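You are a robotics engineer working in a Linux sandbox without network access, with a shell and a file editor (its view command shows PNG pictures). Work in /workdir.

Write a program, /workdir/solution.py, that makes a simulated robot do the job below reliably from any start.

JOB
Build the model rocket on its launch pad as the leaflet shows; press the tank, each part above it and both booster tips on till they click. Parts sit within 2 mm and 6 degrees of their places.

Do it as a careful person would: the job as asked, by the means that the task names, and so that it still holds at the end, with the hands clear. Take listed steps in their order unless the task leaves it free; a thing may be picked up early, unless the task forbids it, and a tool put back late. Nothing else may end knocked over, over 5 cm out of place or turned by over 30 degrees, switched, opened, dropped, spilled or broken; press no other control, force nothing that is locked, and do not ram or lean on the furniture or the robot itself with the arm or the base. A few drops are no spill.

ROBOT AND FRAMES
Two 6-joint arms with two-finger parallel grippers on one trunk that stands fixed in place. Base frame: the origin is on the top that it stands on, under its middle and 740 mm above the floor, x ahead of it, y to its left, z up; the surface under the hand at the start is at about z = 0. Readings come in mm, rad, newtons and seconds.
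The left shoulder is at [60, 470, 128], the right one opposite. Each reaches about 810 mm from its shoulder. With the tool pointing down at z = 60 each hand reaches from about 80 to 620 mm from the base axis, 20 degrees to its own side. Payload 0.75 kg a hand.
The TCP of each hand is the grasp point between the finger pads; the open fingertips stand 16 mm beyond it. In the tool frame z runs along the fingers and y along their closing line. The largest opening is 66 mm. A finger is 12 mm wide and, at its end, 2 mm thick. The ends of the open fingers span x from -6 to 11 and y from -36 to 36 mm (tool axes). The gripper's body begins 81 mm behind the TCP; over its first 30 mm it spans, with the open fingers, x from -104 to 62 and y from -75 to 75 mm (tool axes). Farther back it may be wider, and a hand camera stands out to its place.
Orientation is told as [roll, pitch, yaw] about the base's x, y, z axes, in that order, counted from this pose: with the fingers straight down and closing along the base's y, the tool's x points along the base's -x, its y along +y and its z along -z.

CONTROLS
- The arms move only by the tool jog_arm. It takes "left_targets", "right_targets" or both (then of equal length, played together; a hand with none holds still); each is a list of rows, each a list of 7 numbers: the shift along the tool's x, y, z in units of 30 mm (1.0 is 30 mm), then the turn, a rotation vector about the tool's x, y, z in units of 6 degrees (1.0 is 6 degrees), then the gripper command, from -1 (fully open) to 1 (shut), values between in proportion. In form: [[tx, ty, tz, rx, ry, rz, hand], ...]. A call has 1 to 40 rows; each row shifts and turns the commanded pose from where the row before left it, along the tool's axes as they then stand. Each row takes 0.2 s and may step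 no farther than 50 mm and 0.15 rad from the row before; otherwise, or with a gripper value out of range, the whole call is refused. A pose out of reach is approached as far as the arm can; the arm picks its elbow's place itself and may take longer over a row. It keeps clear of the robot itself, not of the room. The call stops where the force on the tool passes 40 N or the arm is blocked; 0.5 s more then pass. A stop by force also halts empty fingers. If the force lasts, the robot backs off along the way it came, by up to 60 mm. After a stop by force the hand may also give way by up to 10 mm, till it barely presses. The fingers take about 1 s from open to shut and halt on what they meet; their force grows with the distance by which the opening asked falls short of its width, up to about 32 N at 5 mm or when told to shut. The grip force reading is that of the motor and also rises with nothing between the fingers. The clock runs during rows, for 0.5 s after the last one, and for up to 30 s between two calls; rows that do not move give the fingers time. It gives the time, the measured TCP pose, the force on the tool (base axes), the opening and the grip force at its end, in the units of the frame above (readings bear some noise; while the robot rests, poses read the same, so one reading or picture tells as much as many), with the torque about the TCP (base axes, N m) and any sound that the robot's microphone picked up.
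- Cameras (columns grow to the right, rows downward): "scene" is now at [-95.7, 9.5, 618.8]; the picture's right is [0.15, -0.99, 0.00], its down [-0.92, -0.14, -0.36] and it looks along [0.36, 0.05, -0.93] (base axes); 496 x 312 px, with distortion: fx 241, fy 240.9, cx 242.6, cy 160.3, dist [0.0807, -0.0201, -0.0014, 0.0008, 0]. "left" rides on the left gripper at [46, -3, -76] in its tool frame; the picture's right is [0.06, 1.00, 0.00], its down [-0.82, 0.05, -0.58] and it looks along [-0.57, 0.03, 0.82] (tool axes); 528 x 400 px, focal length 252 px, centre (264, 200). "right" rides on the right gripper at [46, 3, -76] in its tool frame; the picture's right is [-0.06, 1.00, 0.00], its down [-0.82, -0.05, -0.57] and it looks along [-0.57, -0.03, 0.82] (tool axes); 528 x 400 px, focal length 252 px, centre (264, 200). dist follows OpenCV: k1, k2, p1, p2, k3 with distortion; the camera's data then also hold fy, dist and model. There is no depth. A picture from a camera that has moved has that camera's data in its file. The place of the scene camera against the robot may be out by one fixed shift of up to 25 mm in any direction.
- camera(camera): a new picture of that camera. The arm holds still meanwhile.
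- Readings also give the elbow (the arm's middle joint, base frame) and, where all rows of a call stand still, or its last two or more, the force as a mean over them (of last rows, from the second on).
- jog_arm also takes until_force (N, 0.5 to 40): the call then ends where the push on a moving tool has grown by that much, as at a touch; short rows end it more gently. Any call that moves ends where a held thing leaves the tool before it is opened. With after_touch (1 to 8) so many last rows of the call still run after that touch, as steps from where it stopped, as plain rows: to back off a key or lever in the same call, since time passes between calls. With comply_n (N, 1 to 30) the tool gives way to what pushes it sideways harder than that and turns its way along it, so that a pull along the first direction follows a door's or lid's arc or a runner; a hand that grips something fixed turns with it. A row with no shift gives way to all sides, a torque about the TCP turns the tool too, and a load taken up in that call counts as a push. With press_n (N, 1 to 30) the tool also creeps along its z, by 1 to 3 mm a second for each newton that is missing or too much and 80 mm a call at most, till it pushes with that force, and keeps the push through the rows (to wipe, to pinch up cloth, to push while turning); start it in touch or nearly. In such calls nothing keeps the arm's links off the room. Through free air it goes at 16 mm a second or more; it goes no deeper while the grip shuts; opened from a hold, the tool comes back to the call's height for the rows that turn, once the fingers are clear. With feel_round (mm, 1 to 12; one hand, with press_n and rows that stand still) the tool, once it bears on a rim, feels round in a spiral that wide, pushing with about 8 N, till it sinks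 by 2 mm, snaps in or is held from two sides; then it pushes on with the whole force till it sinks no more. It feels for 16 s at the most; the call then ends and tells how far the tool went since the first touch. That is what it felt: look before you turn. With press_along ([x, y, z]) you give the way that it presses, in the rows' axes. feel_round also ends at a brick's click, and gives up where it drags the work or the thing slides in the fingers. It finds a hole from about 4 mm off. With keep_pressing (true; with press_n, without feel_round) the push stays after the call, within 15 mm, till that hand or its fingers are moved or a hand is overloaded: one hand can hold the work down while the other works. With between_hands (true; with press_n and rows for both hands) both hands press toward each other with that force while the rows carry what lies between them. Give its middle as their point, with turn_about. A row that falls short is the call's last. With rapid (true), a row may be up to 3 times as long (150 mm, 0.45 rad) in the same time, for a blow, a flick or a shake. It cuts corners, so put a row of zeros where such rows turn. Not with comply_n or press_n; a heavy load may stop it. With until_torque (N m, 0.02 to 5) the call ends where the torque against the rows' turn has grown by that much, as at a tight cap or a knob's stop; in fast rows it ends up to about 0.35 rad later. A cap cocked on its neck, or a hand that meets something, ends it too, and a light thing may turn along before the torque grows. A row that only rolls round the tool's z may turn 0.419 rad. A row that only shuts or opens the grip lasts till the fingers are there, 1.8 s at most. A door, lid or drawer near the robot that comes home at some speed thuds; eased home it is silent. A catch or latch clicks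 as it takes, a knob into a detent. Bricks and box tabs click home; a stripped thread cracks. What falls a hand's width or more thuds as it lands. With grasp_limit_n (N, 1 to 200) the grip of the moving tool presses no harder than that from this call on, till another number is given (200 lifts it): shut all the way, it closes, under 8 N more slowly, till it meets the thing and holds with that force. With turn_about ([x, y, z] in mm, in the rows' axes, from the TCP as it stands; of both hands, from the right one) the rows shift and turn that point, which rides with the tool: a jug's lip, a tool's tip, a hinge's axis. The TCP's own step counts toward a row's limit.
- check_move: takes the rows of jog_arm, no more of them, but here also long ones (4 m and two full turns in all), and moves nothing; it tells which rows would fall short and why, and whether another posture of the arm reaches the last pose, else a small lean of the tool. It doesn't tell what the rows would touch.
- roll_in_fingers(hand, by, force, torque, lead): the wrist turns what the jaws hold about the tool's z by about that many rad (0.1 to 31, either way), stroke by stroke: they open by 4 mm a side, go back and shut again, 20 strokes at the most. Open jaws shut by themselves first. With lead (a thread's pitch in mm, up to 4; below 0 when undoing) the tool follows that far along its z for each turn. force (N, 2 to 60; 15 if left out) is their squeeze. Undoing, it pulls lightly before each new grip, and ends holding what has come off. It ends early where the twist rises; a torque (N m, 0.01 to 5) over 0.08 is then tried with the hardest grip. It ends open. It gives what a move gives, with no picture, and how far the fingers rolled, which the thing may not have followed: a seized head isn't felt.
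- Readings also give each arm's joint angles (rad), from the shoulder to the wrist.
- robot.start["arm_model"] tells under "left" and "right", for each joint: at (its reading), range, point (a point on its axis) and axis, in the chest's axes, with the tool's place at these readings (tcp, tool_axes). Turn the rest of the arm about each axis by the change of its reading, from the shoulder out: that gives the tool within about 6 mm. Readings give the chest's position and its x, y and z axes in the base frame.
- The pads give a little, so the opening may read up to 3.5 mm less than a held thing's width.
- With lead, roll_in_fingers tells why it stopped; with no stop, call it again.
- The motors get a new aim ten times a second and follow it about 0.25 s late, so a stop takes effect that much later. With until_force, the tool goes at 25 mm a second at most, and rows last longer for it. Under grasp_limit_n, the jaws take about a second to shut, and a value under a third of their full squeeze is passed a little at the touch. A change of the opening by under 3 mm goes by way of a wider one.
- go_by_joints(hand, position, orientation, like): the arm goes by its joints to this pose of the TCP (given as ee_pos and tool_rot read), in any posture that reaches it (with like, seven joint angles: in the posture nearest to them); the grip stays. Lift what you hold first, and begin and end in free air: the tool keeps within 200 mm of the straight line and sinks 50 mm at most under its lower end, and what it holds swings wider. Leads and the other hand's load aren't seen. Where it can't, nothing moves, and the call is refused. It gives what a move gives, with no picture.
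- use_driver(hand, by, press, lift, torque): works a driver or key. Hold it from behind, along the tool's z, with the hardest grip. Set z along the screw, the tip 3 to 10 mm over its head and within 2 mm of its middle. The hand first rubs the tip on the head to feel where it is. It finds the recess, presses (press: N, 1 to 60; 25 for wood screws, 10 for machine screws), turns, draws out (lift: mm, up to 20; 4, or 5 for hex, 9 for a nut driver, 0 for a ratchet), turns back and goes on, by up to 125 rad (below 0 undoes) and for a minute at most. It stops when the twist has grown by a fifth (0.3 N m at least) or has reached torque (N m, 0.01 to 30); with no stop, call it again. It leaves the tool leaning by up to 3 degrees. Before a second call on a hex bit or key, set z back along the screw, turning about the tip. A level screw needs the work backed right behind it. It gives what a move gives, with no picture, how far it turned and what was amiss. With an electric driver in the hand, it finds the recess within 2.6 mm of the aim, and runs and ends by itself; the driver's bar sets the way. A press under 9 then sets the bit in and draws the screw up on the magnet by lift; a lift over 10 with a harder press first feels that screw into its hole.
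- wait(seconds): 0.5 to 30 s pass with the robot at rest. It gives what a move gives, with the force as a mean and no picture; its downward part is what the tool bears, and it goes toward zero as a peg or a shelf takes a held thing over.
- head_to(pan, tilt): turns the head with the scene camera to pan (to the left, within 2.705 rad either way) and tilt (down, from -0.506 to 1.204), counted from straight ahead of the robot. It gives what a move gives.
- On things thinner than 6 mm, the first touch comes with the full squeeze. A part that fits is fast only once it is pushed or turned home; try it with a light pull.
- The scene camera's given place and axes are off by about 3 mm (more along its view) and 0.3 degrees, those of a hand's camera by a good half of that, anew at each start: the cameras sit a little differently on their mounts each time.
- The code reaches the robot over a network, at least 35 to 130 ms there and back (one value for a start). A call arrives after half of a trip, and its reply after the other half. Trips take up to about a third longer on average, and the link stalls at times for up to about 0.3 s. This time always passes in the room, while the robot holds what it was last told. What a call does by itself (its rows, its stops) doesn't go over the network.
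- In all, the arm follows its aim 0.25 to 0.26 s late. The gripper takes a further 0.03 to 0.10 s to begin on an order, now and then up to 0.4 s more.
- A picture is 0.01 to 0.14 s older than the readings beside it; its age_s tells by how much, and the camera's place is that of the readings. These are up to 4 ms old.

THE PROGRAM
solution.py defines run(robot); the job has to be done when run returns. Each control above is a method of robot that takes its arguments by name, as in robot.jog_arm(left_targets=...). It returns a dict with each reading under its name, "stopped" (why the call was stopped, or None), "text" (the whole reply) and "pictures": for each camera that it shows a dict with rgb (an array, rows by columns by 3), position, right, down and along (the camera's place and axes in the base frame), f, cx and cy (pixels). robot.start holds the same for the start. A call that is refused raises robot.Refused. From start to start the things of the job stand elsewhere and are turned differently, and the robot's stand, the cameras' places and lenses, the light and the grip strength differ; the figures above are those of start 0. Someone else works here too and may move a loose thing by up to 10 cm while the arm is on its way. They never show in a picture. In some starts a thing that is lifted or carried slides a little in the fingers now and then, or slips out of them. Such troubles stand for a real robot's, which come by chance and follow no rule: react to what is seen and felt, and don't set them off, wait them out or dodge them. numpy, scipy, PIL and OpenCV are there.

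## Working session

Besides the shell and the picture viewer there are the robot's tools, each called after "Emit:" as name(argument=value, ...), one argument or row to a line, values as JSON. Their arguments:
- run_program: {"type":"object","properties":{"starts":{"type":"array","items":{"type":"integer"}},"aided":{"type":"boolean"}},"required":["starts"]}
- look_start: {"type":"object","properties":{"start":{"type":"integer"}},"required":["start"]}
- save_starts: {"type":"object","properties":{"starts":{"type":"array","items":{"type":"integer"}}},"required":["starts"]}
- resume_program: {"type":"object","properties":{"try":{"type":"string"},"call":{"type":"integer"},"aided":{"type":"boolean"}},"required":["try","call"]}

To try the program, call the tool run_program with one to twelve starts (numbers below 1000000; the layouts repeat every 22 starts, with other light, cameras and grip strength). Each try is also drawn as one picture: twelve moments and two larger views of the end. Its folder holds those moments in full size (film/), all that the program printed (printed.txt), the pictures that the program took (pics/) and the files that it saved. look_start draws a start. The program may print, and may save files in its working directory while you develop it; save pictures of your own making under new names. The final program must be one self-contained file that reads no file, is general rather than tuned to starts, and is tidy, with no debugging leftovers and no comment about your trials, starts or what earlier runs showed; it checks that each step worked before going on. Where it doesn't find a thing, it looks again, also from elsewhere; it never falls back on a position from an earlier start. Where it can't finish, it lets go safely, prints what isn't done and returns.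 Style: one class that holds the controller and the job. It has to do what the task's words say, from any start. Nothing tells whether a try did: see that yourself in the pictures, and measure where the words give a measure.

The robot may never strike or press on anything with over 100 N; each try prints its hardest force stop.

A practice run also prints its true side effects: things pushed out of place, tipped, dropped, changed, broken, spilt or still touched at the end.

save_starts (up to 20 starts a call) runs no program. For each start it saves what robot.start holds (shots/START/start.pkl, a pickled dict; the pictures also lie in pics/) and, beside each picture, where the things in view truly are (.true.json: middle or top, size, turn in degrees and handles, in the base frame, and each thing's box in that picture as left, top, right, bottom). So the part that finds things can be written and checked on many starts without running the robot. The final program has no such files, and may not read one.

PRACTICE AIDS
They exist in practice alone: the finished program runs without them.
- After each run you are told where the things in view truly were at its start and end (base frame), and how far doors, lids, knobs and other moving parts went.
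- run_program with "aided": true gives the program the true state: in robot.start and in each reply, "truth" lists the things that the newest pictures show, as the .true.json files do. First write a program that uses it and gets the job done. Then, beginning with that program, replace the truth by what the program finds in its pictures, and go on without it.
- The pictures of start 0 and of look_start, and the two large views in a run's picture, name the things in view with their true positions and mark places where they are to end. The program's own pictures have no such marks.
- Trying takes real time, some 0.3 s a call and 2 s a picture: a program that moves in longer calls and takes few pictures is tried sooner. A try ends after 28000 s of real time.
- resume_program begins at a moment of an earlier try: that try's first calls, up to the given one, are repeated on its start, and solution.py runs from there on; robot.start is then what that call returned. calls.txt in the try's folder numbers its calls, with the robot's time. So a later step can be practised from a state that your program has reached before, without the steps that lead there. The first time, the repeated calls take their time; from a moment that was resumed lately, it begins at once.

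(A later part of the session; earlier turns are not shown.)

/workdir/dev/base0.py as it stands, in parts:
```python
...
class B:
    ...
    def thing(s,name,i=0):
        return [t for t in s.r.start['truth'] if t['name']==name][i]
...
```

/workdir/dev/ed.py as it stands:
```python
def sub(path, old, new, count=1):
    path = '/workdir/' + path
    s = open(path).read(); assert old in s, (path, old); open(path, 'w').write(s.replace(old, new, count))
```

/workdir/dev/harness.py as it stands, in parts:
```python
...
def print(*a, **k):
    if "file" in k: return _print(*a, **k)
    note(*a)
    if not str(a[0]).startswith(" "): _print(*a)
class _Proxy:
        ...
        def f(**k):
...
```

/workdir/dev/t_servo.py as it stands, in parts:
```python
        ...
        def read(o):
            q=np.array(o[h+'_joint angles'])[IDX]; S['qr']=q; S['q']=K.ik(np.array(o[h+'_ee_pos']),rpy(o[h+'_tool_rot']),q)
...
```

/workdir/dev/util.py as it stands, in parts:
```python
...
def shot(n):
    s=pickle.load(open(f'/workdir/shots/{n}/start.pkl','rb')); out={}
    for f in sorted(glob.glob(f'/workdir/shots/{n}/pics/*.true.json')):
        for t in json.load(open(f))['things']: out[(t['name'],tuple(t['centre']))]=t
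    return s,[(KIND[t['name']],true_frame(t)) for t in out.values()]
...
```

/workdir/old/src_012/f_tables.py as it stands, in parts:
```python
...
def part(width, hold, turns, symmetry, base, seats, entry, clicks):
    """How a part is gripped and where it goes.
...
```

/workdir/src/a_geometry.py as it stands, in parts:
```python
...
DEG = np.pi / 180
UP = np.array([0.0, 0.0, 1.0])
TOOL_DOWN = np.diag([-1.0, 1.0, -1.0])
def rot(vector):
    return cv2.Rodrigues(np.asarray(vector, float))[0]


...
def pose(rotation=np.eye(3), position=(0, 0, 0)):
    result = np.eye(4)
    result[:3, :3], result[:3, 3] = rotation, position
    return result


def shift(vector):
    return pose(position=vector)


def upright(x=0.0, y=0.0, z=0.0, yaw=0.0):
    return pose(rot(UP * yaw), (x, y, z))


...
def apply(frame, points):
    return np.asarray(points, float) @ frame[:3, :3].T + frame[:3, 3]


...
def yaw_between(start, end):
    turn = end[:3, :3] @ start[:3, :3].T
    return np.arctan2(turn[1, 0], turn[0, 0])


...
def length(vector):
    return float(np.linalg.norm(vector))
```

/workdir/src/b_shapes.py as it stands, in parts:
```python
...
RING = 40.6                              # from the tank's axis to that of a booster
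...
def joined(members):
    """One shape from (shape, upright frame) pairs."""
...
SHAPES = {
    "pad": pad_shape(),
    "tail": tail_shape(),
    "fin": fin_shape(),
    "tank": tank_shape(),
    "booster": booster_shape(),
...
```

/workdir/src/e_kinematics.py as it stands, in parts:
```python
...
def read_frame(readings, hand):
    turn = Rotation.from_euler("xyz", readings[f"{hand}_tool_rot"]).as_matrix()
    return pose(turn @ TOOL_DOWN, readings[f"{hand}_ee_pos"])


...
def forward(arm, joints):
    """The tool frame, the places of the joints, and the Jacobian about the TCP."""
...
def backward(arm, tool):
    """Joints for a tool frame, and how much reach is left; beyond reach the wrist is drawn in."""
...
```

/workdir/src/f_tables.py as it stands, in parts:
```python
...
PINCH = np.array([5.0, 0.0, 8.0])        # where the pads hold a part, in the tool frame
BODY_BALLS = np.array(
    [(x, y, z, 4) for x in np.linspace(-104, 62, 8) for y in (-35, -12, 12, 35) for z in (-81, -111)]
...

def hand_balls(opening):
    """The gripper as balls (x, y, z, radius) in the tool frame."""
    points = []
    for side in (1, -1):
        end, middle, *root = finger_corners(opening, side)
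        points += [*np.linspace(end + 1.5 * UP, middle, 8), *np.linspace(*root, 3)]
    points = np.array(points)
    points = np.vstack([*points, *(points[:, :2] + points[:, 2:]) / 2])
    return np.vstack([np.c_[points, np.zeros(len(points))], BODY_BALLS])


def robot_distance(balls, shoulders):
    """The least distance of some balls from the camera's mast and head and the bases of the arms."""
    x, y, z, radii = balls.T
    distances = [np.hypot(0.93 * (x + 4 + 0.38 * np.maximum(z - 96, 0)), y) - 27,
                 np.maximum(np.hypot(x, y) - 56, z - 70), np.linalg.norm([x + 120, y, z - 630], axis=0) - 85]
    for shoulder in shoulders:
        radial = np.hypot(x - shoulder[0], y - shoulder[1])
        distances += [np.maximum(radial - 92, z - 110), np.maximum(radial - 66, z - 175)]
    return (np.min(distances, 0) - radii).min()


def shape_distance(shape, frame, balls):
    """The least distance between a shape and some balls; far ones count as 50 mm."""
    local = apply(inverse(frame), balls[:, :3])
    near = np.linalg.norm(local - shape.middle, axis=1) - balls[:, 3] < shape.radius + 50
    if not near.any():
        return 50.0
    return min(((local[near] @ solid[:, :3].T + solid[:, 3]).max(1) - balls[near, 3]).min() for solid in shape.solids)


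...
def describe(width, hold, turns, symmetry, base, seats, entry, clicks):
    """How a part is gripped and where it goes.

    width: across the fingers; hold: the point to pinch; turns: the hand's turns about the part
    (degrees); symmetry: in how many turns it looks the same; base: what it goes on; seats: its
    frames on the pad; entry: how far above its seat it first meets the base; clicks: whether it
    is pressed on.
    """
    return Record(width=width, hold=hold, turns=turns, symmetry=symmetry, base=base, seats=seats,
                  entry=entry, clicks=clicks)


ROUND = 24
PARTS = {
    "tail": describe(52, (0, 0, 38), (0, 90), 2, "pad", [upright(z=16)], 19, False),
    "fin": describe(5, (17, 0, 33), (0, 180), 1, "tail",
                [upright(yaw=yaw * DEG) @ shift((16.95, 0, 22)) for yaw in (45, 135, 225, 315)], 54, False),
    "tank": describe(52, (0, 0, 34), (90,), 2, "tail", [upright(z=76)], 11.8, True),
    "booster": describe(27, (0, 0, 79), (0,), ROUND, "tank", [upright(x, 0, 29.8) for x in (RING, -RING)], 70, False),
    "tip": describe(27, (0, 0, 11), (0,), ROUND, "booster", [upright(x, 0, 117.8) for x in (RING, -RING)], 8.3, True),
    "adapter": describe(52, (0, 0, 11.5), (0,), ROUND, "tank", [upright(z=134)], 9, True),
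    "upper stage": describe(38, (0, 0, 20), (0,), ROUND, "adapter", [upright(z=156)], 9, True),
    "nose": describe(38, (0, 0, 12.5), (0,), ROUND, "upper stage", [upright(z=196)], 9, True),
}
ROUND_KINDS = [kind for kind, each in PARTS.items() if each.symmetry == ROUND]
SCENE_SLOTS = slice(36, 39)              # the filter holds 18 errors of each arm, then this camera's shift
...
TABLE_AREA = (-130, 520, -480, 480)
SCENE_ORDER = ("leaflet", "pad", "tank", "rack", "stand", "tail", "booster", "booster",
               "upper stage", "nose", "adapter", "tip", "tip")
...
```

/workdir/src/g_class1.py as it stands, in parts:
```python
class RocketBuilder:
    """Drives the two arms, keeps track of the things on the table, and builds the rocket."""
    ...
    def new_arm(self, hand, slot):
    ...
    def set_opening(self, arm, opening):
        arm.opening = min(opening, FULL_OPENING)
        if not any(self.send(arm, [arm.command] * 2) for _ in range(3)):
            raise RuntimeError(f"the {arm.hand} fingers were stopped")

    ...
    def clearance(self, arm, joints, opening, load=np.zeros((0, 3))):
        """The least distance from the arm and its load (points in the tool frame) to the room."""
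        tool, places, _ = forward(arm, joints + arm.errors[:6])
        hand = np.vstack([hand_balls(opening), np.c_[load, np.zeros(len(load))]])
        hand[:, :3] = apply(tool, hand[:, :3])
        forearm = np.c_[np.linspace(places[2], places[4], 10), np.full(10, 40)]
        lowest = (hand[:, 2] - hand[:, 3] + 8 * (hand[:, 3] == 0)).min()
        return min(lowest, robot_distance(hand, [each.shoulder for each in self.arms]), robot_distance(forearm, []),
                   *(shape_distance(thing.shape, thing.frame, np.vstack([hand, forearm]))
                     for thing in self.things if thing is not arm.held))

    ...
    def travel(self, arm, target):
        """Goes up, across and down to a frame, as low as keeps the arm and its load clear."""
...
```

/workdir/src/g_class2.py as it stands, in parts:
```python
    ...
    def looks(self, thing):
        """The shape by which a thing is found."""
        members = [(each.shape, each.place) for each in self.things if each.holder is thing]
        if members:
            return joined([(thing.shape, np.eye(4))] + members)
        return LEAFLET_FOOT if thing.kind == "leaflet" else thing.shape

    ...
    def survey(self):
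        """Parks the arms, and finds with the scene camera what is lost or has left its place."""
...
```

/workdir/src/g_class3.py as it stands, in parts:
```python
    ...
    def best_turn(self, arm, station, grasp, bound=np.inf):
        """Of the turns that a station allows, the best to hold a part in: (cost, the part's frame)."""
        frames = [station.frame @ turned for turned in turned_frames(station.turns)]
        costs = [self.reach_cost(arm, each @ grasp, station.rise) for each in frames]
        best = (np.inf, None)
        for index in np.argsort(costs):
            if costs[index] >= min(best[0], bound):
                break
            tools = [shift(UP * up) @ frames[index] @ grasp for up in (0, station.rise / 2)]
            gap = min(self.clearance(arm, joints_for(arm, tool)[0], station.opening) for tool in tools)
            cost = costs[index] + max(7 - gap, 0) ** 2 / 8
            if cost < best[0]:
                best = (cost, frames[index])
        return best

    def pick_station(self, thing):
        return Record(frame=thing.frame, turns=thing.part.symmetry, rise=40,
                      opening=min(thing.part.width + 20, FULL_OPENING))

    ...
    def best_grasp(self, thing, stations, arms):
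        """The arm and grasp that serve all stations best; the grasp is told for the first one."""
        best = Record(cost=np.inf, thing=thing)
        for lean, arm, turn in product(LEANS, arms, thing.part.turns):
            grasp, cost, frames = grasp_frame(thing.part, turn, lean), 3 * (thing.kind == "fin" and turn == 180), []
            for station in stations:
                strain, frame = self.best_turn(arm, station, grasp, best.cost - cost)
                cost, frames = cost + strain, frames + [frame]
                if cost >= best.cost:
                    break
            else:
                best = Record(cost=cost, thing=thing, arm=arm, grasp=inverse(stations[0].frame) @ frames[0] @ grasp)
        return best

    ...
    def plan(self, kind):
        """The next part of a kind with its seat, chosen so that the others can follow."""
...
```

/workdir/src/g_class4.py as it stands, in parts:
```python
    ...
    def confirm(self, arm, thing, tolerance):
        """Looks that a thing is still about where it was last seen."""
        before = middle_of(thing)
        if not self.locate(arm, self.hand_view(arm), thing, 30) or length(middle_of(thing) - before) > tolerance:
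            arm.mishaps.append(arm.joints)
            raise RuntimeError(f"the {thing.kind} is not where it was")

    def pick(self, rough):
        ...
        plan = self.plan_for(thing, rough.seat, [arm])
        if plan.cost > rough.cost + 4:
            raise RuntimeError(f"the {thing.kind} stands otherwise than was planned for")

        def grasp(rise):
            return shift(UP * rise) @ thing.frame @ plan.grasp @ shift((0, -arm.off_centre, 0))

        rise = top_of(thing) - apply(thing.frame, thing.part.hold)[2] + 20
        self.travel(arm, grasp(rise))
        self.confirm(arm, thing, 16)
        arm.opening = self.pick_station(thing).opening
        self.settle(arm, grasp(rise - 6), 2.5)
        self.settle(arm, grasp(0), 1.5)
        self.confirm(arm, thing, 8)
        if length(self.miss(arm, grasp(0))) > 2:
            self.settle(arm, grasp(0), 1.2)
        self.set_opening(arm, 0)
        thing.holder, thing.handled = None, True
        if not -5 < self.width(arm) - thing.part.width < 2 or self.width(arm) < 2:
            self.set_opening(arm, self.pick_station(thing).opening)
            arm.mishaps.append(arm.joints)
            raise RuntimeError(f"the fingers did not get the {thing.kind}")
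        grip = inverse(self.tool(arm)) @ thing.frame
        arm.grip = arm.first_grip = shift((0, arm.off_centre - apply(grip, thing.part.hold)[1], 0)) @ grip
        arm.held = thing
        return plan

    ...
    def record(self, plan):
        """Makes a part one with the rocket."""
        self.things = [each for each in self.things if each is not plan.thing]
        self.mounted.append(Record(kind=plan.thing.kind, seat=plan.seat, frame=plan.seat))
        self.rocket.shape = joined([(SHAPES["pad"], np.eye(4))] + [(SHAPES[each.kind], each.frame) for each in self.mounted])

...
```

```bash
cd /workdir/dev; cp -r ../src ../old/src_015; python - <<'E'
from ed import sub
s=open('/workdir/src/f_tables.py').read()
a=s.index('BODY_BALLS = '); b=s.index('def hand_balls')
s=s[:a]+'''BODY_BALLS = np.array([(0, 54, -93, 24), (0, -54, -93, 24), (0, 25, -96, 28), (0, -25, -96, 28), (46, 8, -82, 18),
                       (46, -8, -82, 18), (-50, 0, -109, 16), (-88, 0, -114, 20), (0, 0, -110, 42),
                       (0, 0, -141, 37), (0, 0, -170, 35), (0, 0, -200, 35)], float)
FOREARM_RADIUS = 35


'''+s[b:]
a=s.index('def robot_distance'); b=s.index('def shape_distance')
s=s[:a]+'''def beyond(*excesses):
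    """The distance of points from a solid, given how far they lie outside each of its bounds."""
    return np.linalg.norm(np.maximum(excesses, 0), axis=0) + np.minimum(np.max(excesses, 0), 0)


def robot_distance(balls, shoulders):
    """The least distance of some balls from the camera's mast and head and the bases of the arms."""
    x, y, z, radii = balls.T
    distances = [np.hypot(0.93 * (x - 13 + 0.35 * np.maximum(z - 70, 0)), y) - 20,
                 beyond(np.hypot(x, y) - 55, z - 56), np.linalg.norm([x + 120, y, z - 631], axis=0) - 74]
    for shoulder in shoulders:
        ahead, aside = x - shoulder[0], y - shoulder[1]
        distances += [beyond(np.hypot(ahead, aside) - radius, z - top) for radius, top in ((114, 89), (59, 136), (45, 175))]
        distances.append(beyond(np.abs(ahead + 123) - 72, np.abs(aside) - 66, z - 98))
    return (np.min(distances, 0) - radii).min()


'''+s[b:]
open('/workdir/src/f_tables.py','w').write(s)
sub('src/g_class1.py','np.full(10, 40)','np.full(10, FOREARM_RADIUS)')
E
cat > t_guard.py <<'E'
from util import *
exec(open('/workdir/src/g_class1.py').read())
def load(run): return pickle.load(open(run+'/log.pkl','rb'))
s,_=shot(0); B=RocketBuilder.__new__(RocketBuilder); B.readings=s; arms=[B.new_arm(h,0) for h in('left','right')]
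for run in sorted(glob.glob('/workdir/runs/01[45]_*')):
    out=[]
    for e in load(run):
        if e[0]=='call' and e[2]=='jog_arm':
            for arm in arms:
                if arm.hand+'_targets' in e[3]:
                    d=e[4]; T=read_frame(d,arm.hand); j=backward(arm,T)[0]; tool,places,_=forward(arm,j)
                    h=hand_balls(d[arm.hand+'_grip_width']); h[:,:3]=apply(tool,h[:,:3]); fo=np.c_[np.linspace(places[2],places[4],10),np.full(10,35)]
                    g=min(robot_distance(h,[a.shoulder for a in arms]),robot_distance(fo,[]))
                    bad=bool(d['stopped']) or 'out of reach' in d['text']
                    out.append((g,e[1],bad,T[:3,3].round()))
    ok=sorted([o for o in out if not o[2]],key=lambda o:o[0])[:3]
    print(run[-12:],[(round(o[0]),o[1]) for o in ok],ok[0][3],'BAD',[(round(o[0]),o[1]) for o in out if o[2]][:12])
E
python t_guard.py
```

```text
s/014_start1 [(-2, 409), (-2, 407), (-2, 408)] [ 150. -302.   17.] BAD [(-1, 413)]
/014_start10 [(1, 324), (1, 322), (13, 430)] [117. 326.  17.] BAD [(196, 207)]
/014_start11 [(6, 55), (9, 52), (12, 57)] [138. 326.  44.] BAD []
/014_start12 [(8, 351), (9, 348), (9, 350)] [-1. 88. 18.] BAD []
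/014_start13 [(26, 145), (28, 148), (35, 150)] [ 70. 288.  88.] BAD []
s/014_start2 [(-1, 328), (-1, 326), (17, 329)] [165. 358.  16.] BAD [(127, 366)]
s/014_start4 [(1, 164), (1, 165), (3, 166)] [ 34. 312.  43.] BAD [(1, 197), (82, 456), (82, 470), (82, 484), (86, 497), (89, 514)]
s/014_start5 [(6, 207), (6, 205), (7, 241)] [ 186. -358.   41.] BAD [(1, 196)]
s/014_start6 [(28, 49), (38, 78), (38, 77)] [ 94. -53. 144.] BAD [(-7, 113), (61, 115), (102, 117), (145, 119), (190, 121), (241, 123), (277, 125), (313, 127), (330, 129), (323, 131), (320, 133), (314, 135)]
s/014_start7 [(19, 19), (19, 20), (19, 22)] [  18. -307.   44.] BAD []
s/014_start8 [(7, 385), (8, 383), (21, 284)] [ 227. -432.   33.] BAD []
s/014_start9 [(-4, 250), (-3, 248), (5, 251)] [ 94. 352.  85.] BAD []
/015_start14 [(-6, 306), (-5, 266), (31, 76)] [102. 332.  92.] BAD [(-6, 176), (-7, 188), (-7, 203), (-6, 218), (-6, 229), (-7, 244), (-7, 255), (8, 268), (-6, 280), (-8, 295), (9, 308), (-6, 320)]
/015_start15 [(9, 466), (9, 468), (23, 469)] [ 96. -55.  15.] BAD []
/015_start16 [(6, 240), (9, 276), (11, 277)] [ 232. -401.   42.] BAD []
/015_start17 [(1, 223), (5, 225), (8, 460)] [ 227. -452.   44.] BAD []
/015_start18 [(2, 563), (3, 561), (17, 564)] [ 166. -355.   26.] BAD []
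/015_start19 [(31, 139), (37, 142), (41, 119)] [ 43. 110.  85.] BAD [(-4, 61), (-4, 77), (-4, 93), (-4, 109)]
/015_start22 [(0, 477), (0, 475), (0, 478)] [ 173. -373.   17.] BAD []
/015_start23 [(-3, 510), (-2, 508), (-1, 507)] [ 148. -302.   18.] BAD []
/015_start25 [(26, 174), (26, 171), (26, 207)] [160. 320.  49.] BAD []
/015_start26 [(-3, 213), (-2, 212), (-1, 214)] [ 35. 319.  46.] BAD [(1, 159), (2, 252), (0, 264), (2, 280), (0, 293), (2, 302), (0, 315), (2, 325), (2, 334), (1, 345), (2, 355), (2, 369)]
/015_start28 [(23, 152), (28, 155), (30, 68)] [48. 95. 85.] BAD [(145, 189), (145, 206), (145, 223), (117, 331), (115, 345)]
/015_start34 [(7, 222), (7, 220), (8, 383)] [  65. -318.   44.] BAD []
```

```bash
cd /workdir/dev; cat > t_fin.py <<'E'
from util import *
rocket=joined([(SHAPES['pad'],np.eye(4)),(SHAPES['tail'],upright(z=16))])
seat=PARTS['fin'].seats[0]
def gap(turn,lean,off=(0,0,0),hold=(17,0,33),opening=5,up=0):
    G=pose(rot(UP*turn*DEG)@rot((0,-lean*DEG,0))@TOOL_DOWN,hold)@shift(-PINCH-np.array(off))
    h=hand_balls(opening); h[:,:3]=apply(shift(UP*up)@seat@G,h[:,:3]); return shape_distance(rocket,np.eye(4),h)
for hold in ((17,0,33),(22,0,31),(24,0,30),(26,0,28)):
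    print(hold,[(t,l,round(gap(t,l,hold=hold),1),round(gap(t,l,(0,0,-4),hold=hold),1)) for t in (0,180) for l in (-30,-20,-10,0,10,20,30,40,50) if gap(t,l,hold=hold)>-2])
E
python t_fin.py; grep -h "grip fin" ../runs/015_start2[2356]/trace.txt | head -24 | cut -c1-150
```

```text
(17, 0, 33) [(0, -30, np.float64(-0.1), np.float64(-2.1)), (0, -20, np.float64(0.7), np.float64(-0.7)), (0, -10, np.float64(1.4), np.float64(0.7)), (0, 0, np.float64(-1.6), np.float64(-1.6)), (180, 20, np.float64(1.1), np.float64(-0.2)), (180, 30, np.float64(0.8), np.float64(-1.2)), (180, 40, np.float64(0.2), np.float64(-2.4)), (180, 50, np.float64(-0.2), np.float64(-3.3))]
(22, 0, 31) [(0, -30, np.float64(4.9), np.float64(2.9)), (0, -20, np.float64(5.7), np.float64(4.3)), (0, -10, np.float64(6.3), np.float64(5.6)), (0, 0, np.float64(1.9), np.float64(1.9)), (0, 10, np.float64(-1.2), np.float64(-1.4)), (180, 0, np.float64(-0.3), np.float64(-2.8)), (180, 10, np.float64(2.8), np.float64(0.4)), (180, 20, np.float64(6.0), np.float64(4.6)), (180, 30, np.float64(5.8), np.float64(3.8)), (180, 40, np.float64(5.2), np.float64(2.6)), (180, 50, np.float64(4.8), np.float64(1.7))]
(24, 0, 30) [(0, -30, np.float64(6.9), np.float64(4.9)), (0, -20, np.float64(7.7), np.float64(6.3)), (0, -10, np.float64(8.3), np.float64(7.5)), (0, 0, np.float64(3.9), np.float64(3.9)), (0, 10, np.float64(-0.1), np.float64(0.6)), (180, 0, np.float64(0.2), np.float64(-1.3)), (180, 10, np.float64(3.1), np.float64(2.4)), (180, 20, np.float64(8.0), np.float64(6.6)), (180, 30, np.float64(7.8), np.float64(5.8)), (180, 40, np.float64(7.2), np.float64(4.6)), (180, 50, np.float64(6.8), np.float64(3.7))]
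(26, 0, 28) [(0, -30, np.float64(8.9), np.float64(6.9)), (0, -20, np.float64(9.7), np.float64(8.3)), (0, -10, np.float64(10.2), np.float64(9.5)), (0, 0, np.float64(5.9), np.float64(4.4)), (0, 10, np.float64(1.9), np.float64(-0.1)), (0, 20, np.float64(-1.6), np.float64(-3.9)), (180, 0, np.float64(0.7), np.float64(0.7)), (180, 10, np.float64(5.1), np.float64(4.4)), (180, 20, np.float64(10.0), np.float64(8.4)), (180, 30, np.float64(9.8), np.float64(7.8)), (180, 40, np.float64(9.2), np.float64(6.6)), (180, 50, np.float64(8.8), np.float64(5.7))]
[77 t131]   grip fin True w 4.0 hold [ 0.9 -0.8 -1.7] axis [9.7 0.1] chg [ 0.8 -0.6 -1.5] [0.  0.3 0.7] 0.86/71/0.90 0.87/73/0.91
[80 t134]   grip fin True w 4.0 hold [ 0.4 -0.7 -0.5] axis [ 9.8 -0. ] chg [-0.6  0.2  1.2] [-0.2 -0.1  0.1] 0.84/68/0.96 0.84/69/0.96
[111 t179]   grip fin True w 4.2 hold [-0.1 -0.7 -1.8] axis [9.7 0.1] chg [ 0.8  0.  -1. ] [0.1 0.1 0.6] 0.88/74/0.96 0.88/76/0.96
[114 t182]   grip fin True w 4.2 hold [-0.4 -0.7 -1.2] axis [9.8 0.5] chg [-0.4 -0.3  0.6] [ 0.4 -0.1 -0.1] 0.85/71/0.96 0.85/72/0.96
[148 t228]   grip fin True w 3.9 hold [ 1.2 -0.8 -2.4] axis [10.2  0.2] chg [ 1.1  0.  -1.7] [-0.   0.   0.3] 0.88/72/0.97 0.89/75/0.97
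[151 t231]   grip fin True w 3.9 hold [ 0.6 -0.7 -1.1] axis [10.1 -0.1] chg [-0.5  0.3  1.3] [-0.3  0.   0.1] 0.84/67/0.93 0.84/68/0.93
[184 t276]   grip fin True w 4.1 hold [-0.1 -0.7  1.2] axis [0.1 0.2] chg [-0.1 -0.1  0.9] [ 0.2 -0.1  0.1] 0.88/66/0.99 0.87/66/0.99
[187 t280]   grip fin True w 4.1 hold [-0.2 -0.7  1.2] axis [0.2 0.1] chg [-0.1  0.1  0.1] [-0.1 -0.   0. ] 0.88/66/1.00 0.88/65/1.00
[95 t154]   grip fin True w 3.8 hold [ 0.3  1.2 -1.8] axis [10.   0.5] chg [ 0.3  0.9 -1.3] [0.6 0.2 0.5] 0.86/85/0.83 0.87/82/0.81
[99 t158]   grip fin True w 3.8 hold [ 0.2  1.  -1.6] axis [10.2  0.5] chg [-0.3  0.   0.3] [-0.1 -0.2  0.6] 0.80/78/0.88 0.82/86/0.86
[135 t210]   grip fin True w 4.0 hold [ 1.6  1.3 -1.9] axis [9.9 0.6] chg [ 0.5  0.1 -1.2] [ 0.1 -0.  -0.5] 0.85/89/0.73 0.84/87/0.73
[138 t213]   grip fin True w 4.0 hold [ 1.6  1.1 -1.7] axis [9.6 1. ] chg [ 0.1 -0.4  0.1] [0.3 0.3 0.3] 0.82/85/0.68 0.83/86/0.68
[170 t257]   grip fin True w 4.1 hold [-0.7  1.4 -3.6] axis [10.9  0.4] chg [ 0.4  0.1 -1.2] [ 0.3 -0.3 -0.1] 0.84/89/0.81 0.85/96/0.82
[174 t261]   grip fin True w 4.1 hold [-0.9  1.3 -3.3] axis [10.8  0.8] chg [-0.1 -0.3  0.3] [0.4 0.  0.2] 0.85/89/0.80 0.85/92/0.80
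[209 t304]   grip fin True w 3.7 hold [-0.9  1.3 -1.4] axis [10.3  0.2] chg [ 0.6 -0.  -0.8] [0.1 0.  0.3] 0.89/72/0.89 0.89/72/0.89
[213 t308]   grip fin True w 3.7 hold [-1.   1.1 -1.1] axis [10.3  0.8] chg [-0.1 -0.4  0.3] [0.5 0.  0.1] 0.88/81/0.90 0.88/80/0.87
[80 t142]   grip fin True w 4.1 hold [-0.1 -1.6 -1.7] axis [10.   0.1] chg [ 0.4 -1.6 -0.3] [0.1 0.4 0.4] 0.87/82/0.83 0.87/82/0.83
[83 t145]   grip fin True w 4.1 hold [-0.3 -1.7 -1.6] axis [10.2  0.5] chg [-0.3 -0.4  0.1] [ 0.4 -0.2 -0.1] 0.83/79/0.92 0.84/80/0.91
[113 t194]   grip fin True w 3.7 hold [-0.6 -1.6 -2.1] axis [9.8 0.1] chg [ 0.5  0.1 -1. ] [0.1 0.1 0.6] 0.89/76/0.89 0.89/76/0.89
[116 t198]   grip fin True w 3.7 hold [-0.8 -1.7 -1.6] axis [9.8 0.5] chg [-0.2 -0.3  0.5] [ 0.4  0.  -0.1] 0.86/73/0.96 0.86/74/0.96
[146 t238]   grip fin True w 4.1 hold [ 1.1 -1.6 -1.3] axis [9.9 0.3] chg [ 0.9  0.1 -0.7] [-0.   0.   0.4] 0.88/84/0.85 0.89/84/0.85
[149 t241]   grip fin True w 4.1 hold [ 0.5 -1.6  0. ] axis [9.9 0.2] chg [-0.5  0.1  1.3] [-0.1  0.  -0. ] 0.87/82/0.92 0.86/82/0.92
[180 t284]   grip fin True w 3.9 hold [ 0.7 -1.6 -1.8] axis [9.9 0.1] chg [ 0.8  0.  -1.3] [0.1 0.2 0.7] 0.89/83/0.71 0.89/82/0.72
[183 t288]   grip fin True w 3.9 hold [ 0.4 -1.6 -1.1] axis [9.9 0.2] chg [-0.3 -0.1  0.7] [ 0.1  0.  -0.2] 0.86/79/0.75 0.87/81/0.75
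```

```bash
cd /workdir/dev; python - <<'E'
from ed import sub
sub('src/f_tables.py','''    width: across the fingers; hold: the point to pinch; turns: the hand's turns about the part
    (degrees); symmetry: in how many turns it looks the same; base: what it goes on; seats: its
    frames on the pad; entry: how far above its seat it first meets the base; clicks: whether it
    is pressed on.
''','''    width: across the fingers; hold: the point to pinch; turns: the hand's turns about the part
    (degrees) with their costs; symmetry: in how many turns it looks the same; base: what it goes
    on; seats: its frames on the pad; entry: how far above its seat it first meets the base;
    clicks: whether it is pressed on.
''')
s=open('/workdir/src/f_tables.py').read()
a=s.index('PARTS = {'); b=s.index('ROUND_KINDS')
s=s[:a]+'''PARTS = {
    "tail": describe(52, (0, 0, 38), {0: 0, 90: 0, 20: 1, 70: 1, 110: 1, 160: 1}, 2, "pad", [upright(z=16)], 19, False),
    "fin": describe(5, (24, 0, 30), {0: 0, 180: 3}, 1, "tail",
                    [upright(yaw=yaw * DEG) @ shift((16.95, 0, 22)) for yaw in (45, 135, 225, 315)], 54, False),
    "tank": describe(52, (0, 0, 34), {90: 0, 60: 1, 120: 1, 30: 2, 150: 2}, 2, "tail", [upright(z=76)], 11.8, True),
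    "booster": describe(27, (0, 0, 79), {0: 0}, ROUND, "tank", [upright(x, 0, 29.8) for x in (RING, -RING)], 70, False),
    "tip": describe(27, (0, 0, 11), {0: 0}, ROUND, "booster", [upright(x, 0, 117.8) for x in (RING, -RING)], 8.3, True),
    "adapter": describe(52, (0, 0, 11.5), {0: 0}, ROUND, "tank", [upright(z=134)], 9, True),
    "upper stage": describe(38, (0, 0, 20), {0: 0}, ROUND, "adapter", [upright(z=156)], 9, True),
    "nose": describe(38, (0, 0, 12.5), {0: 0}, ROUND, "upper stage", [upright(z=196)], 9, True),
}
'''+s[b:]
open('/workdir/src/f_tables.py','w').write(s)
sub('src/g_class3.py','cost = costs[index] + max(7 - gap, 0) ** 2 / 8','cost = costs[index] + max(7 - gap, 0) ** 2 / 8 + 3 * max(2 - gap, 0)')
sub('src/g_class3.py','''3 * (thing.kind == "fin" and turn == 180), []''','thing.part.turns[turn], []')
sub('src/g_class4.py','''        self.travel(arm, grasp(rise))
        self.confirm(arm, thing, 16)
        arm.opening = self.pick_station(thing).opening
''','''        self.set_opening(arm, self.pick_station(thing).opening)
        self.travel(arm, grasp(rise))
        self.confirm(arm, thing, 16)
''')
E
cat > t_plan.py <<'E'
# plans for all parts at the true frames of each layout
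from util import *
exec(''.join(open(f).read() for f in sorted(glob.glob('/workdir/src/g_*.py'))))
class R: pass
def setup(n):
    s,T=shot(n); r=R(); r.start=s; B=RocketBuilder(r); T=list(T)
    for t in B.things:
        c=[i for i,(k,f) in enumerate(T) if k==t.kind]
        if c: t.frame=T.pop(c[0])[1]; t.lost=False
    fins=[t for t in B.things if t.kind=='fin']; rack=[t for t in B.things if t.kind=='rack'][0]
    rack.frame=pose(fins[0].frame[:3,:3],np.mean([f.frame[:3,3] for f in fins],0))@shift((24.5,0,-5))
    return B
if __name__=='__main__':
  for n in map(int,sys.argv[1:]):
    B=setup(n); out=''; t0=time.time()
    for kind in [k for k,p in PARTS.items() for _ in p.seats]:
        p=B.plan(kind); out+=f" {kind[:3]}:{p.arm.hand[0]}{p.cost:.1f}/{round(np.arcsin(np.clip(p.grasp[2,0],-1,1))/DEG)}"+'R'*p.regrip if p.cost<np.inf else ' INF'
        B.record(p)
    print(n,out,'%.0fs'%(time.time()-t0),flush=True)
E
(OMP_NUM_THREADS=1 python t_plan.py 0 1 2 3 4 5 6 7 8 9 > /tmp/a.txt &  OMP_NUM_THREADS=1 python t_plan.py 10 11 12 13 14 15 16 17 18 19 > /tmp/b.txt; wait); cat /tmp/a.txt /tmp/b.txt
```

```text
0  tai:r0.1/0 fin:l0.6/10 fin:l0.7/10 fin:l0.7/0 fin:l1.0/0 tan:r2.0/0 boo:l0.9/0 boo:l1.6/-10 tip:l0.4/0 tip:l0.6/-10 ada:r0.3/0 upp:r0.0/0 nos:r1.2/20 9s
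1  tai:r0.2/0 fin:l0.3/10 fin:l0.5/0 fin:l0.5/10 fin:l0.7/10 tan:r2.1/0 boo:r0.9/0 boo:l1.0/0 tip:l0.4/0 tip:l0.5/-10 ada:r0.5/0 upp:r0.2/-10 nos:r1.1/10 11s
2  tai:r0.0/0 fin:l0.6/10 fin:l0.8/10 fin:r1.5/10 fin:l1.9/0 tan:r2.0/0 boo:l1.1/-10 boo:r2.4/-30 tip:l0.5/0 tip:l1.8/20 ada:r0.3/0 upp:r0.0/0 nos:r0.3/0 12s
3  tai:r0.0/0 fin:l0.5/0 fin:l0.5/0 fin:l0.5/10 fin:l0.7/10 tan:r2.0/0 boo:l0.9/0 boo:r0.9/0 tip:l0.4/0 tip:l0.5/-10 ada:r0.3/0 upp:r0.2/-10 nos:r0.5/-10 10s
4  tai:r0.0/0 fin:l0.4/10 fin:l0.6/10 fin:l0.8/10 fin:l3.5/0 tan:r2.1/0 boo:l0.9/0 boo:l1.1/-10 tip:r0.4/0 tip:l0.4/0 ada:r0.4/-10 upp:r0.2/-10 nos:r0.7/-10 14s
5  tai:r0.1/0 fin:l0.6/10 fin:l0.7/10 fin:l1.8/0 fin:l5.2/-10 tan:r2.1/0 boo:r1.3/-10 boo:l2.2/10 tip:l1.1/-10 tip:l1.7/20 ada:r0.3/0 upp:r0.1/0 nos:r0.5/-10 16s
6  tai:r0.0/0 fin:l0.8/10 fin:l1.1/10 fin:r1.7/10 fin:l8.6/0R tan:r2.0/0 boo:l1.5/-10 boo:r1.7/-20 tip:r0.5/0 tip:r0.5/-10 ada:r0.3/0 upp:r0.0/0 nos:r0.3/0 17s
7  tai:r0.1/0 fin:l0.6/10 fin:l0.7/10 fin:l0.7/0 fin:l0.8/0 tan:r2.0/0 boo:l0.9/0 boo:l1.5/-10 tip:r0.4/0 tip:r0.5/-10 ada:l0.4/0 upp:l0.2/-10 nos:r0.5/-10 10s
8  tai:r0.1/0 fin:l0.5/10 fin:l0.8/0 fin:l0.8/10 fin:l1.3/0 tan:r2.0/0 boo:r1.1/0 boo:l1.4/0 tip:r0.5/0 tip:l0.5/0 ada:l0.5/-10 upp:r0.1/0 nos:r0.5/0 12s
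9  tai:r0.0/0 fin:l0.6/10 fin:l0.7/10 fin:l0.8/0 fin:l1.2/0 tan:r2.0/0 boo:l1.8/-10 boo:l32.1/10 tip:r0.4/0 tip:l0.4/0 ada:r0.3/0 upp:l0.2/-10 nos:r0.6/-10 27s
10  tai:r0.0/0 fin:l0.6/10 fin:l0.7/0 fin:l0.7/10 fin:l0.8/0 tan:r2.0/0 boo:l0.9/0 boo:l1.5/-10 tip:r0.4/0 tip:l1.5/20 ada:l0.4/0 upp:r0.3/10 nos:r0.5/-10 12s
11  tai:r0.0/0 fin:l0.4/10 fin:l0.5/10 fin:l0.5/0 fin:l1.0/10 tan:r2.0/0 boo:l1.0/0 boo:l1.1/-10 tip:l0.4/0 tip:l0.5/0 ada:l0.3/0 upp:r0.2/-10 nos:r0.8/-10 10s
12  tai:r0.1/0 fin:l0.5/0 fin:l0.6/10 fin:l0.6/0 fin:l0.7/10 tan:r1.8/0 boo:l1.2/0 boo:l1.4/0 tip:l0.5/0 tip:l1.2/10 ada:r0.3/0 upp:r0.1/0 nos:r0.5/-10 13s
13  tai:r0.2/-10 fin:l0.4/10 fin:l0.4/0 fin:l0.4/10 fin:l1.2/10 tan:r2.6/-10 boo:l1.0/0 boo:l1.1/-10 tip:l0.4/0 tip:r1.2/-10 ada:r1.0/-20 upp:r0.7/-20 nos:r1.3/-20 10s
14  tai:r0.1/0 fin:l0.5/10 fin:l0.8/0 fin:l1.3/0 fin:l8.0/30 tan:r1.9/0 boo:l1.3/0 boo:l1.8/-10 tip:l0.5/0 tip:r0.6/0 ada:r0.4/-10 upp:r0.2/-10 nos:r0.6/-10 18s
15  tai:r0.4/-10 fin:l0.4/10 fin:l0.5/10 fin:l0.6/10 fin:l0.9/10 tan:r2.6/-10 boo:l0.9/0 boo:l0.9/0 tip:l0.4/0 tip:r0.5/-10 ada:l0.3/0 upp:r0.8/-20 nos:l0.4/0 12s
16  tai:r0.0/0 fin:l0.6/10 fin:l0.7/10 fin:l0.8/0 fin:l1.1/0 tan:r2.0/0 boo:l1.5/0 boo:l1.8/-10 tip:r0.4/0 tip:l0.5/-10 ada:r0.5/-10 upp:r0.0/0 nos:r0.5/-10 13s
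17  tai:r0.1/0 fin:r0.5/10 fin:r0.9/10 fin:r1.2/0 fin:l4.5/-20 tan:r2.0/0 boo:r1.2/-10 boo:r2.2/-20 tip:r0.5/0 tip:l2.8/-30 ada:r0.3/0 upp:r0.2/10 nos:r0.3/0 17s
18  tai:r0.0/0 fin:l0.6/0 fin:l0.6/10 fin:l0.7/0 fin:l0.8/10 tan:l2.0/0 boo:l0.9/0 boo:l1.2/-10 tip:l0.4/0 tip:r0.4/0 ada:r0.3/0 upp:r0.4/10 nos:r0.5/-10 11s
19  tai:r0.0/0 fin:l0.7/10 fin:l0.7/10 fin:l1.0/0 fin:l1.1/0 tan:r1.9/0 boo:l0.9/0 boo:l1.8/-10 tip:l0.4/0 tip:r0.4/0 ada:r0.3/0 upp:r0.0/0 nos:r0.5/-10 11s
```

```bash
cd /workdir/dev; python - <<'E'
from ed import sub
sub('src/f_tables.py','{90: 0, 60: 1, 120: 1, 30: 2, 150: 2}','{90: 0, 60: 2, 120: 2, 30: 4, 150: 4}')
sub('src/g_class1.py','''        """The least distance from the arm and its load (points in the tool frame) to the room."""
''','''        """The least distance from the arm and its load (points in the tool frame) to the room.

        Nearness to the robot itself counts half, as the arm stops short of that by itself.
        """
''')
sub('src/g_class1.py','''        return min(lowest, robot_distance(hand, [each.shoulder for each in self.arms]), robot_distance(forearm, []),
''','''        own = min(robot_distance(hand, [each.shoulder for each in self.arms]), robot_distance(forearm, []))
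        return min(lowest, np.interp(own, (-90, 10, 22), (-43, 7, 22)),
''')
E
cat > t_scene.py <<'E'
# first survey of each logged run against the layout's truth
from util import *
exec(''.join(open(f).read() for f in sorted(glob.glob('/workdir/src/g_*.py'))))
cv2.setNumThreads(1)
class R: pass
def first_scene(run):
    for e in pickle.load(open(run+'/log.pkl','rb')):
        if e[0]=='call' and e[2]=='camera' and e[3]['camera']=='scene':
            p=dict(e[4]['pictures']['scene']); p['rgb']=cv2.imdecode(p['rgb'],1); return p
_cs=colour_search; LAST=[None]
def colour_search(*a):
    LAST[0]=_cs(*a); return LAST[0]
def one(run):
    n=int(run.split('start')[1]); s,T=shot(n if n<22 else n%22); r=R(); r.start=s; p=first_scene(run); r.camera=lambda camera:dict(text='',pictures={'scene':p})
    B=RocketBuilder(r); B.park=lambda arm:None; sk=B.seek; info={}
    def seek(view,thing,*a): sk(view,thing,*a); info[id(thing)]=LAST[0]
    B.seek=seek; B.survey(); out=''
    fins=[q for k,q in T if k=='fin']
    if not any(k=='rack' for k,_ in T): T.append(('rack',pose(fins[0][:3,:3],np.mean([f[:3,3] for f in fins],0))@shift((24.5,0,-5))))
    off=(B.rocket.frame-[q for k,q in T if k=='pad'][0])[:2,3]
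    for t in B.things:
        if t.kind=='fin': continue
        tr=[q for k,q in T if k==t.kind]
        if not tr: out+=f' {t.kind[:4]} ?'; continue
        f=t.frame; q=min(tr,key=lambda q:length(q[:2,3]-f[:2,3])); e=length(f[:2,3]-q[:2,3]-off); dy=yaw_between(q,f)/DEG
        C=info[id(t)]; sh=B.looks(t); m=apply(f,sh.middle)
        nxt=[a for a,g in C if length(apply(g,sh.middle)-m)>30 and all(length(g[:2,3]-off-q[:2,3])>30 for q in tr)]
        dy=(dy+90)%180-90 if t.kind in('tank','stand') else dy if t.kind in('rack','leaflet') else 0
        bad=e>20 or abs(dy)>15
        if bad or C[0][0]-(nxt[0] if nxt else 0)<0.15 or '-a' in sys.argv: out+=f" {t.kind[:5]} {C[0][0]:.2f}/{nxt[0] if nxt else 0:.2f} e{e:.0f} y{dy:.0f}"+'!!!'*bad
    print(run.split('/')[-1],out,flush=True); return B
if __name__=='__main__':
    for pat in sys.argv[1:]:
        for run in sorted(glob.glob(f'/workdir/runs/{pat}')): one(run)
E
(OMP_NUM_THREADS=1 python t_scene.py '014*' > /tmp/a.txt &  OMP_NUM_THREADS=1 python t_scene.py '015*' > /tmp/b.txt; wait); cat /tmp/a.txt /tmp/b.txt
```

```text
015_start14 Traceback (most recent call last):
  File "/workdir/dev/t_scene.py", line 34, in <module>
    for run in sorted(glob.glob(f'/workdir/runs/{pat}')): one(run)
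                                                          ~~~^^^^^
  File "/workdir/dev/t_scene.py", line 30, in one
    if bad or C[0][0]-(nxt[0] if nxt else 0)<0.15 or '-a' in sys.argv: out+=f" {t.kind[:5]} {C[0][0]:.2f}/{nxt[0] if nxt else 0:.2f} e{e:.0f} y{dy:.0f}"+'!!!'*bad
                                                                                                                                                         ~~~~~^~~~
TypeError: can't multiply sequence by non-int of type 'numpy.bool'
Traceback (most recent call last):
  File "/workdir/dev/t_scene.py", line 34, in <module>
    for run in sorted(glob.glob(f'/workdir/runs/{pat}')): one(run)
                                                          ~~~^^^^^
  File "/workdir/dev/t_scene.py", line 30, in one
    if bad or C[0][0]-(nxt[0] if nxt else 0)<0.15 or '-a' in sys.argv: out+=f" {t.kind[:5]} {C[0][0]:.2f}/{nxt[0] if nxt else 0:.2f} e{e:.0f} y{dy:.0f}"+'!!!'*bad
                                                                                                                                                         ~~~~~^~~~
TypeError: can't multiply sequence by non-int of type 'numpy.bool'
```

```bash
cd /workdir/dev; sed -i "s/'!!!'\*bad/'!!!'*int(bad)/" t_scene.py; (OMP_NUM_THREADS=1 python t_scene.py '014*' > /tmp/a.txt &  OMP_NUM_THREADS=1 python t_scene.py '015*' > /tmp/b.txt; wait); cat /tmp/a.txt /tmp/b.txt
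```

```text
014_start1  leafl 0.82/0.69 e9 y-2
014_start10  leafl 0.85/0.80 e5 y1
014_start11  leaf ?
014_start12  stan ?
014_start13 
014_start2  leafl 0.81/0.77 e10 y2
014_start4  leafl 0.88/0.80 e8 y1 rack 0.76/0.61 e1 y2 boost 0.42/0.05 e25 y0!!!
014_start5  leafl 0.88/0.79 e12 y0
014_start6  leafl 0.86/0.73 e8 y-2
014_start7  leaf ? stand 0.62/0.56 e5 y0
014_start8 
014_start9  leafl 0.87/0.83 e8 y1
015_start14 
015_start15  leafl 0.90/0.79 e14 y-2 rack 0.79/0.65 e4 y-3
015_start16  leafl 0.93/0.86 e5 y0 stand 0.76/0.63 e5 y6
015_start17  leafl 0.85/0.78 e11 y1
015_start18  leafl 0.90/0.82 e9 y0 stand 0.60/0.57 e478 y54!!! tail 0.47/0.31 e417 y0!!!
015_start19  rack 0.83/0.68 e4 y2 stand 0.76/0.64 e1 y-6
015_start22  leafl 0.92/0.79 e11 y1
015_start23  leafl 0.83/0.70 e7 y-2 rack 0.78/0.63 e2 y-2
015_start25  leafl 0.90/0.85 e14 y1
015_start26  leafl 0.86/0.78 e5 y1 rack 0.75/0.61 e2 y2
015_start28  leafl 0.86/0.74 e7 y2
015_start34  stan ?
```

```bash
cd /workdir/dev; python - <<'E'
from ed import sub
sub('src/f_tables.py','"rack", "stand", "tail", "booster"','"rack", "tail", "stand", "booster"')
E
(OMP_NUM_THREADS=1 python t_scene.py '014*' -a > /tmp/a.txt &  OMP_NUM_THREADS=1 python t_scene.py '015*' -a > /tmp/b.txt; wait); cat /tmp/a.txt /tmp/b.txt | sed -E 's/leaf.* pad/pad/; s/ y0//g; s/boost.* adapt/adapt/' | cut -c1-210
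```

```text
014_start1  pad 0.98/0.55 e0 tank 0.62/0.32 e4 y-3 rack 0.78/0.63 e4 y-2 tail 0.83/0.41 e6 stand 0.76/0.43 e5 y-6 adapt 0.92/0.50 e6 tip 0.71/0.13 e2 tip 0.66/0.13 e6
014_start10  pad 0.96/0.56 e0 tank 0.72/0.33 e8 y-2 rack 0.83/0.49 e3 y-2 tail 0.91/0.40 e6 stand 0.80/0.40 e2 y6 adapt 0.87/0.43 e2 tip 0.81/0.30 e2 tip 0.76/0.30 e5
014_start11  pad 0.97/0.57 e0 tank 0.70/0.31 e2 y-3 rack 0.79/0.62 e1 y3 tail 0.84/0.41 e3 stand 0.76/0.34 e3 y-6 adapt 0.87/0.43 e1 tip 0.82/0.18 e4 tip 0.80/0.18 e2
014_start12  pad 0.97/0.55 e0 tank 0.60/0.39 e6 y-5 rack 0.82/0.52 e4 tail 0.83/0.39 e5 stan ? adapt 0.89/0.48 e0 tip 0.75/0.30 e5 tip 0.63/0.30 e6
014_start13  pad 0.96/0.56 e0 tank 0.70/0.00 e5 y-5 rack 0.86/0.49 e3 y-0 tail 0.91/0.44 e6 stand 0.74/0.31 e4 y6 adapt 0.89/0.45 e4 tip 0.79/0.28 e4 tip 0.59/0.28 e4
014_start2  pad 0.98/0.56 e0 tank 0.73/0.33 e5 y5 rack 0.83/0.66 e6 y-1 tail 0.81/0.46 e5 stand 0.78/0.38 e6 y6 adapt 0.90/0.47 e5 tip 0.79/0.24 e7 tip 0.71/0.24 e11
014_start4  pad 0.97/0.51 e0 tank 0.60/0.44 e6 y-3 rack 0.76/0.61 e1 y2 tail 0.87/0.48 e3 stand 0.78/0.31 e2 y-6 adapt 0.87/0.48 e1 tip 0.80/0.24 e2 tip 0.79/0.24 e2
014_start5  pad 0.97/0.54 e0 tank 0.66/0.35 e3 y3 rack 0.80/0.52 e4 y-2 tail 0.81/0.41 e1 stand 0.77/0.41 e2 y-6 adapt 0.90/0.45 e3 tip 0.78/0.17 e3 tip 0.68/0.17 e4
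014_start6  pad 0.97/0.49 e0 tank 0.66/0.41 e2 y3 rack 0.81/0.64 e4 y2 tail 0.80/0.42 e4 stand 0.76/0.28 e5 y-6 adapt 0.87/0.50 e1 tip 0.79/0.16 e3 tip 0.79/0.16 e1
014_start7  pad 0.98/0.58 e0 tank 0.73/0.27 e8 y1 rack 0.81/0.56 e6 y2 tail 0.85/0.51 e10 stand 0.62/0.38 e5 adapt 0.91/0.44 e3 tip 0.82/0.23 e3 tip 0.80/0.23 e7
014_start8  pad 0.97/0.54 e0 tank 0.58/0.36 e4 y6 rack 0.82/0.53 e4 y-3 tail 0.89/0.41 e5 stand 0.77/0.32 e1 y6 adapt 0.88/0.44 e2 tip 0.78/0.28 e3 tip 0.72/0.28 e6
014_start9  pad 0.96/0.56 e0 tank 0.62/0.36 e2 y4 rack 0.84/0.55 e1 tail 0.88/0.41 e3 stand 0.78/0.41 e1 y-6 adapt 0.87/0.44 e2 tip 0.79/0.24 e3 tip 0.78/0.24 e1
015_start14  pad 0.96/0.57 e0 tank 0.73/0.39 e3 y3 rack 0.80/0.64 e2 tail 0.88/0.43 e2 stand 0.75/0.30 e3 y-6 adapt 0.91/0.45 e3 tip 0.77/0.18 e0 tip 0.69/0.18 e3
015_start15  pad 0.98/0.55 e0 tank 0.68/0.36 e6 y2 rack 0.79/0.65 e4 y-3 tail 0.83/0.43 e9 stand 0.76/0.35 e5 y6 adapt 0.89/0.45 e3 tip 0.83/0.28 e5 tip 0.77/0.28 e5
015_start16  pad 0.97/0.50 e0 tank 0.65/0.32 e12 y2 rack 0.80/0.63 e6 y4 tail 0.87/0.38 e8 stand 0.76/0.40 e5 y6 adapt 0.87/0.46 e4 tip 0.79/0.33 e6 tip 0.66/0.33 e7
015_start17  pad 0.97/0.59 e0 tank 0.53/0.29 e6 y5 rack 0.83/0.64 e3 y1 tail 0.80/0.41 e4 stand 0.75/0.46 e1 y-6 adapt 0.82/0.47 e4 tip 0.66/0.22 e5 tip 0.66/0.22 e5
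015_start18  pad 0.97/0.56 e0 tank 0.78/0.38 e4 y-1 rack 0.81/0.57 e2 y3 tail 0.89/0.47 e2 stand 0.60/0.33 e4 y6 adapt 0.92/0.44 e1 tip 0.84/0.32 e4 tip 0.78/0.32 e4
015_start19  pad 0.97/0.56 e0 tank 0.61/0.00 e4 y4 rack 0.83/0.68 e4 y2 tail 0.86/0.44 e2 stand 0.76/0.40 e1 y-6 adapt 0.87/0.45 e1 tip 0.75/0.24 e1 tip 0.74/0.24 e4
015_start22  pad 0.98/0.59 e0 tank 0.65/0.36 e5 y-5 rack 0.85/0.55 e4 y1 tail 0.88/0.41 e6 stand 0.77/0.36 e7 y6 adapt 0.92/0.44 e3 tip 0.80/0.15 e6 tip 0.37/0.15 e10
015_start23  pad 0.98/0.53 e0 tank 0.69/0.38 e5 y-3 rack 0.78/0.63 e2 y-2 tail 0.87/0.40 e7 stand 0.77/0.43 e3 y-6 adapt 0.93/0.48 e6 tip 0.78/0.22 e2 tip 0.75/0.22 e3
015_start25  pad 0.97/0.55 e0 tank 0.74/0.36 e5 y2 rack 0.80/0.55 e5 y2 tail 0.88/0.39 e4 stand 0.79/0.48 e3 y-6 adapt 0.89/0.44 e3 tip 0.76/0.20 e4 tip 0.76/0.20 e5
015_start26  pad 0.97/0.44 e0 tank 0.58/0.41 e11 y-3 rack 0.75/0.61 e2 y2 tail 0.89/0.46 e6 stand 0.75/0.35 e4 y6 adapt 0.89/0.57 e3 tip 0.76/0.09 e2 tip 0.71/0.09 e4
015_start28  pad 0.97/0.48 e0 tank 0.71/0.45 e3 y3 rack 0.80/0.65 e4 y2 tail 0.74/0.41 e4 stand 0.77/0.30 e1 y-6 adapt 0.90/0.50 e3 tip 0.82/0.17 e1 tip 0.81/0.17 e3
015_start34  pad 0.98/0.54 e0 tank 0.59/0.36 e6 y-5 rack 0.84/0.53 e4 tail 0.82/0.38 e2 stan ? adapt 0.90/0.45 e2 tip 0.76/0.20 e7 tip 0.66/0.20 e3
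```

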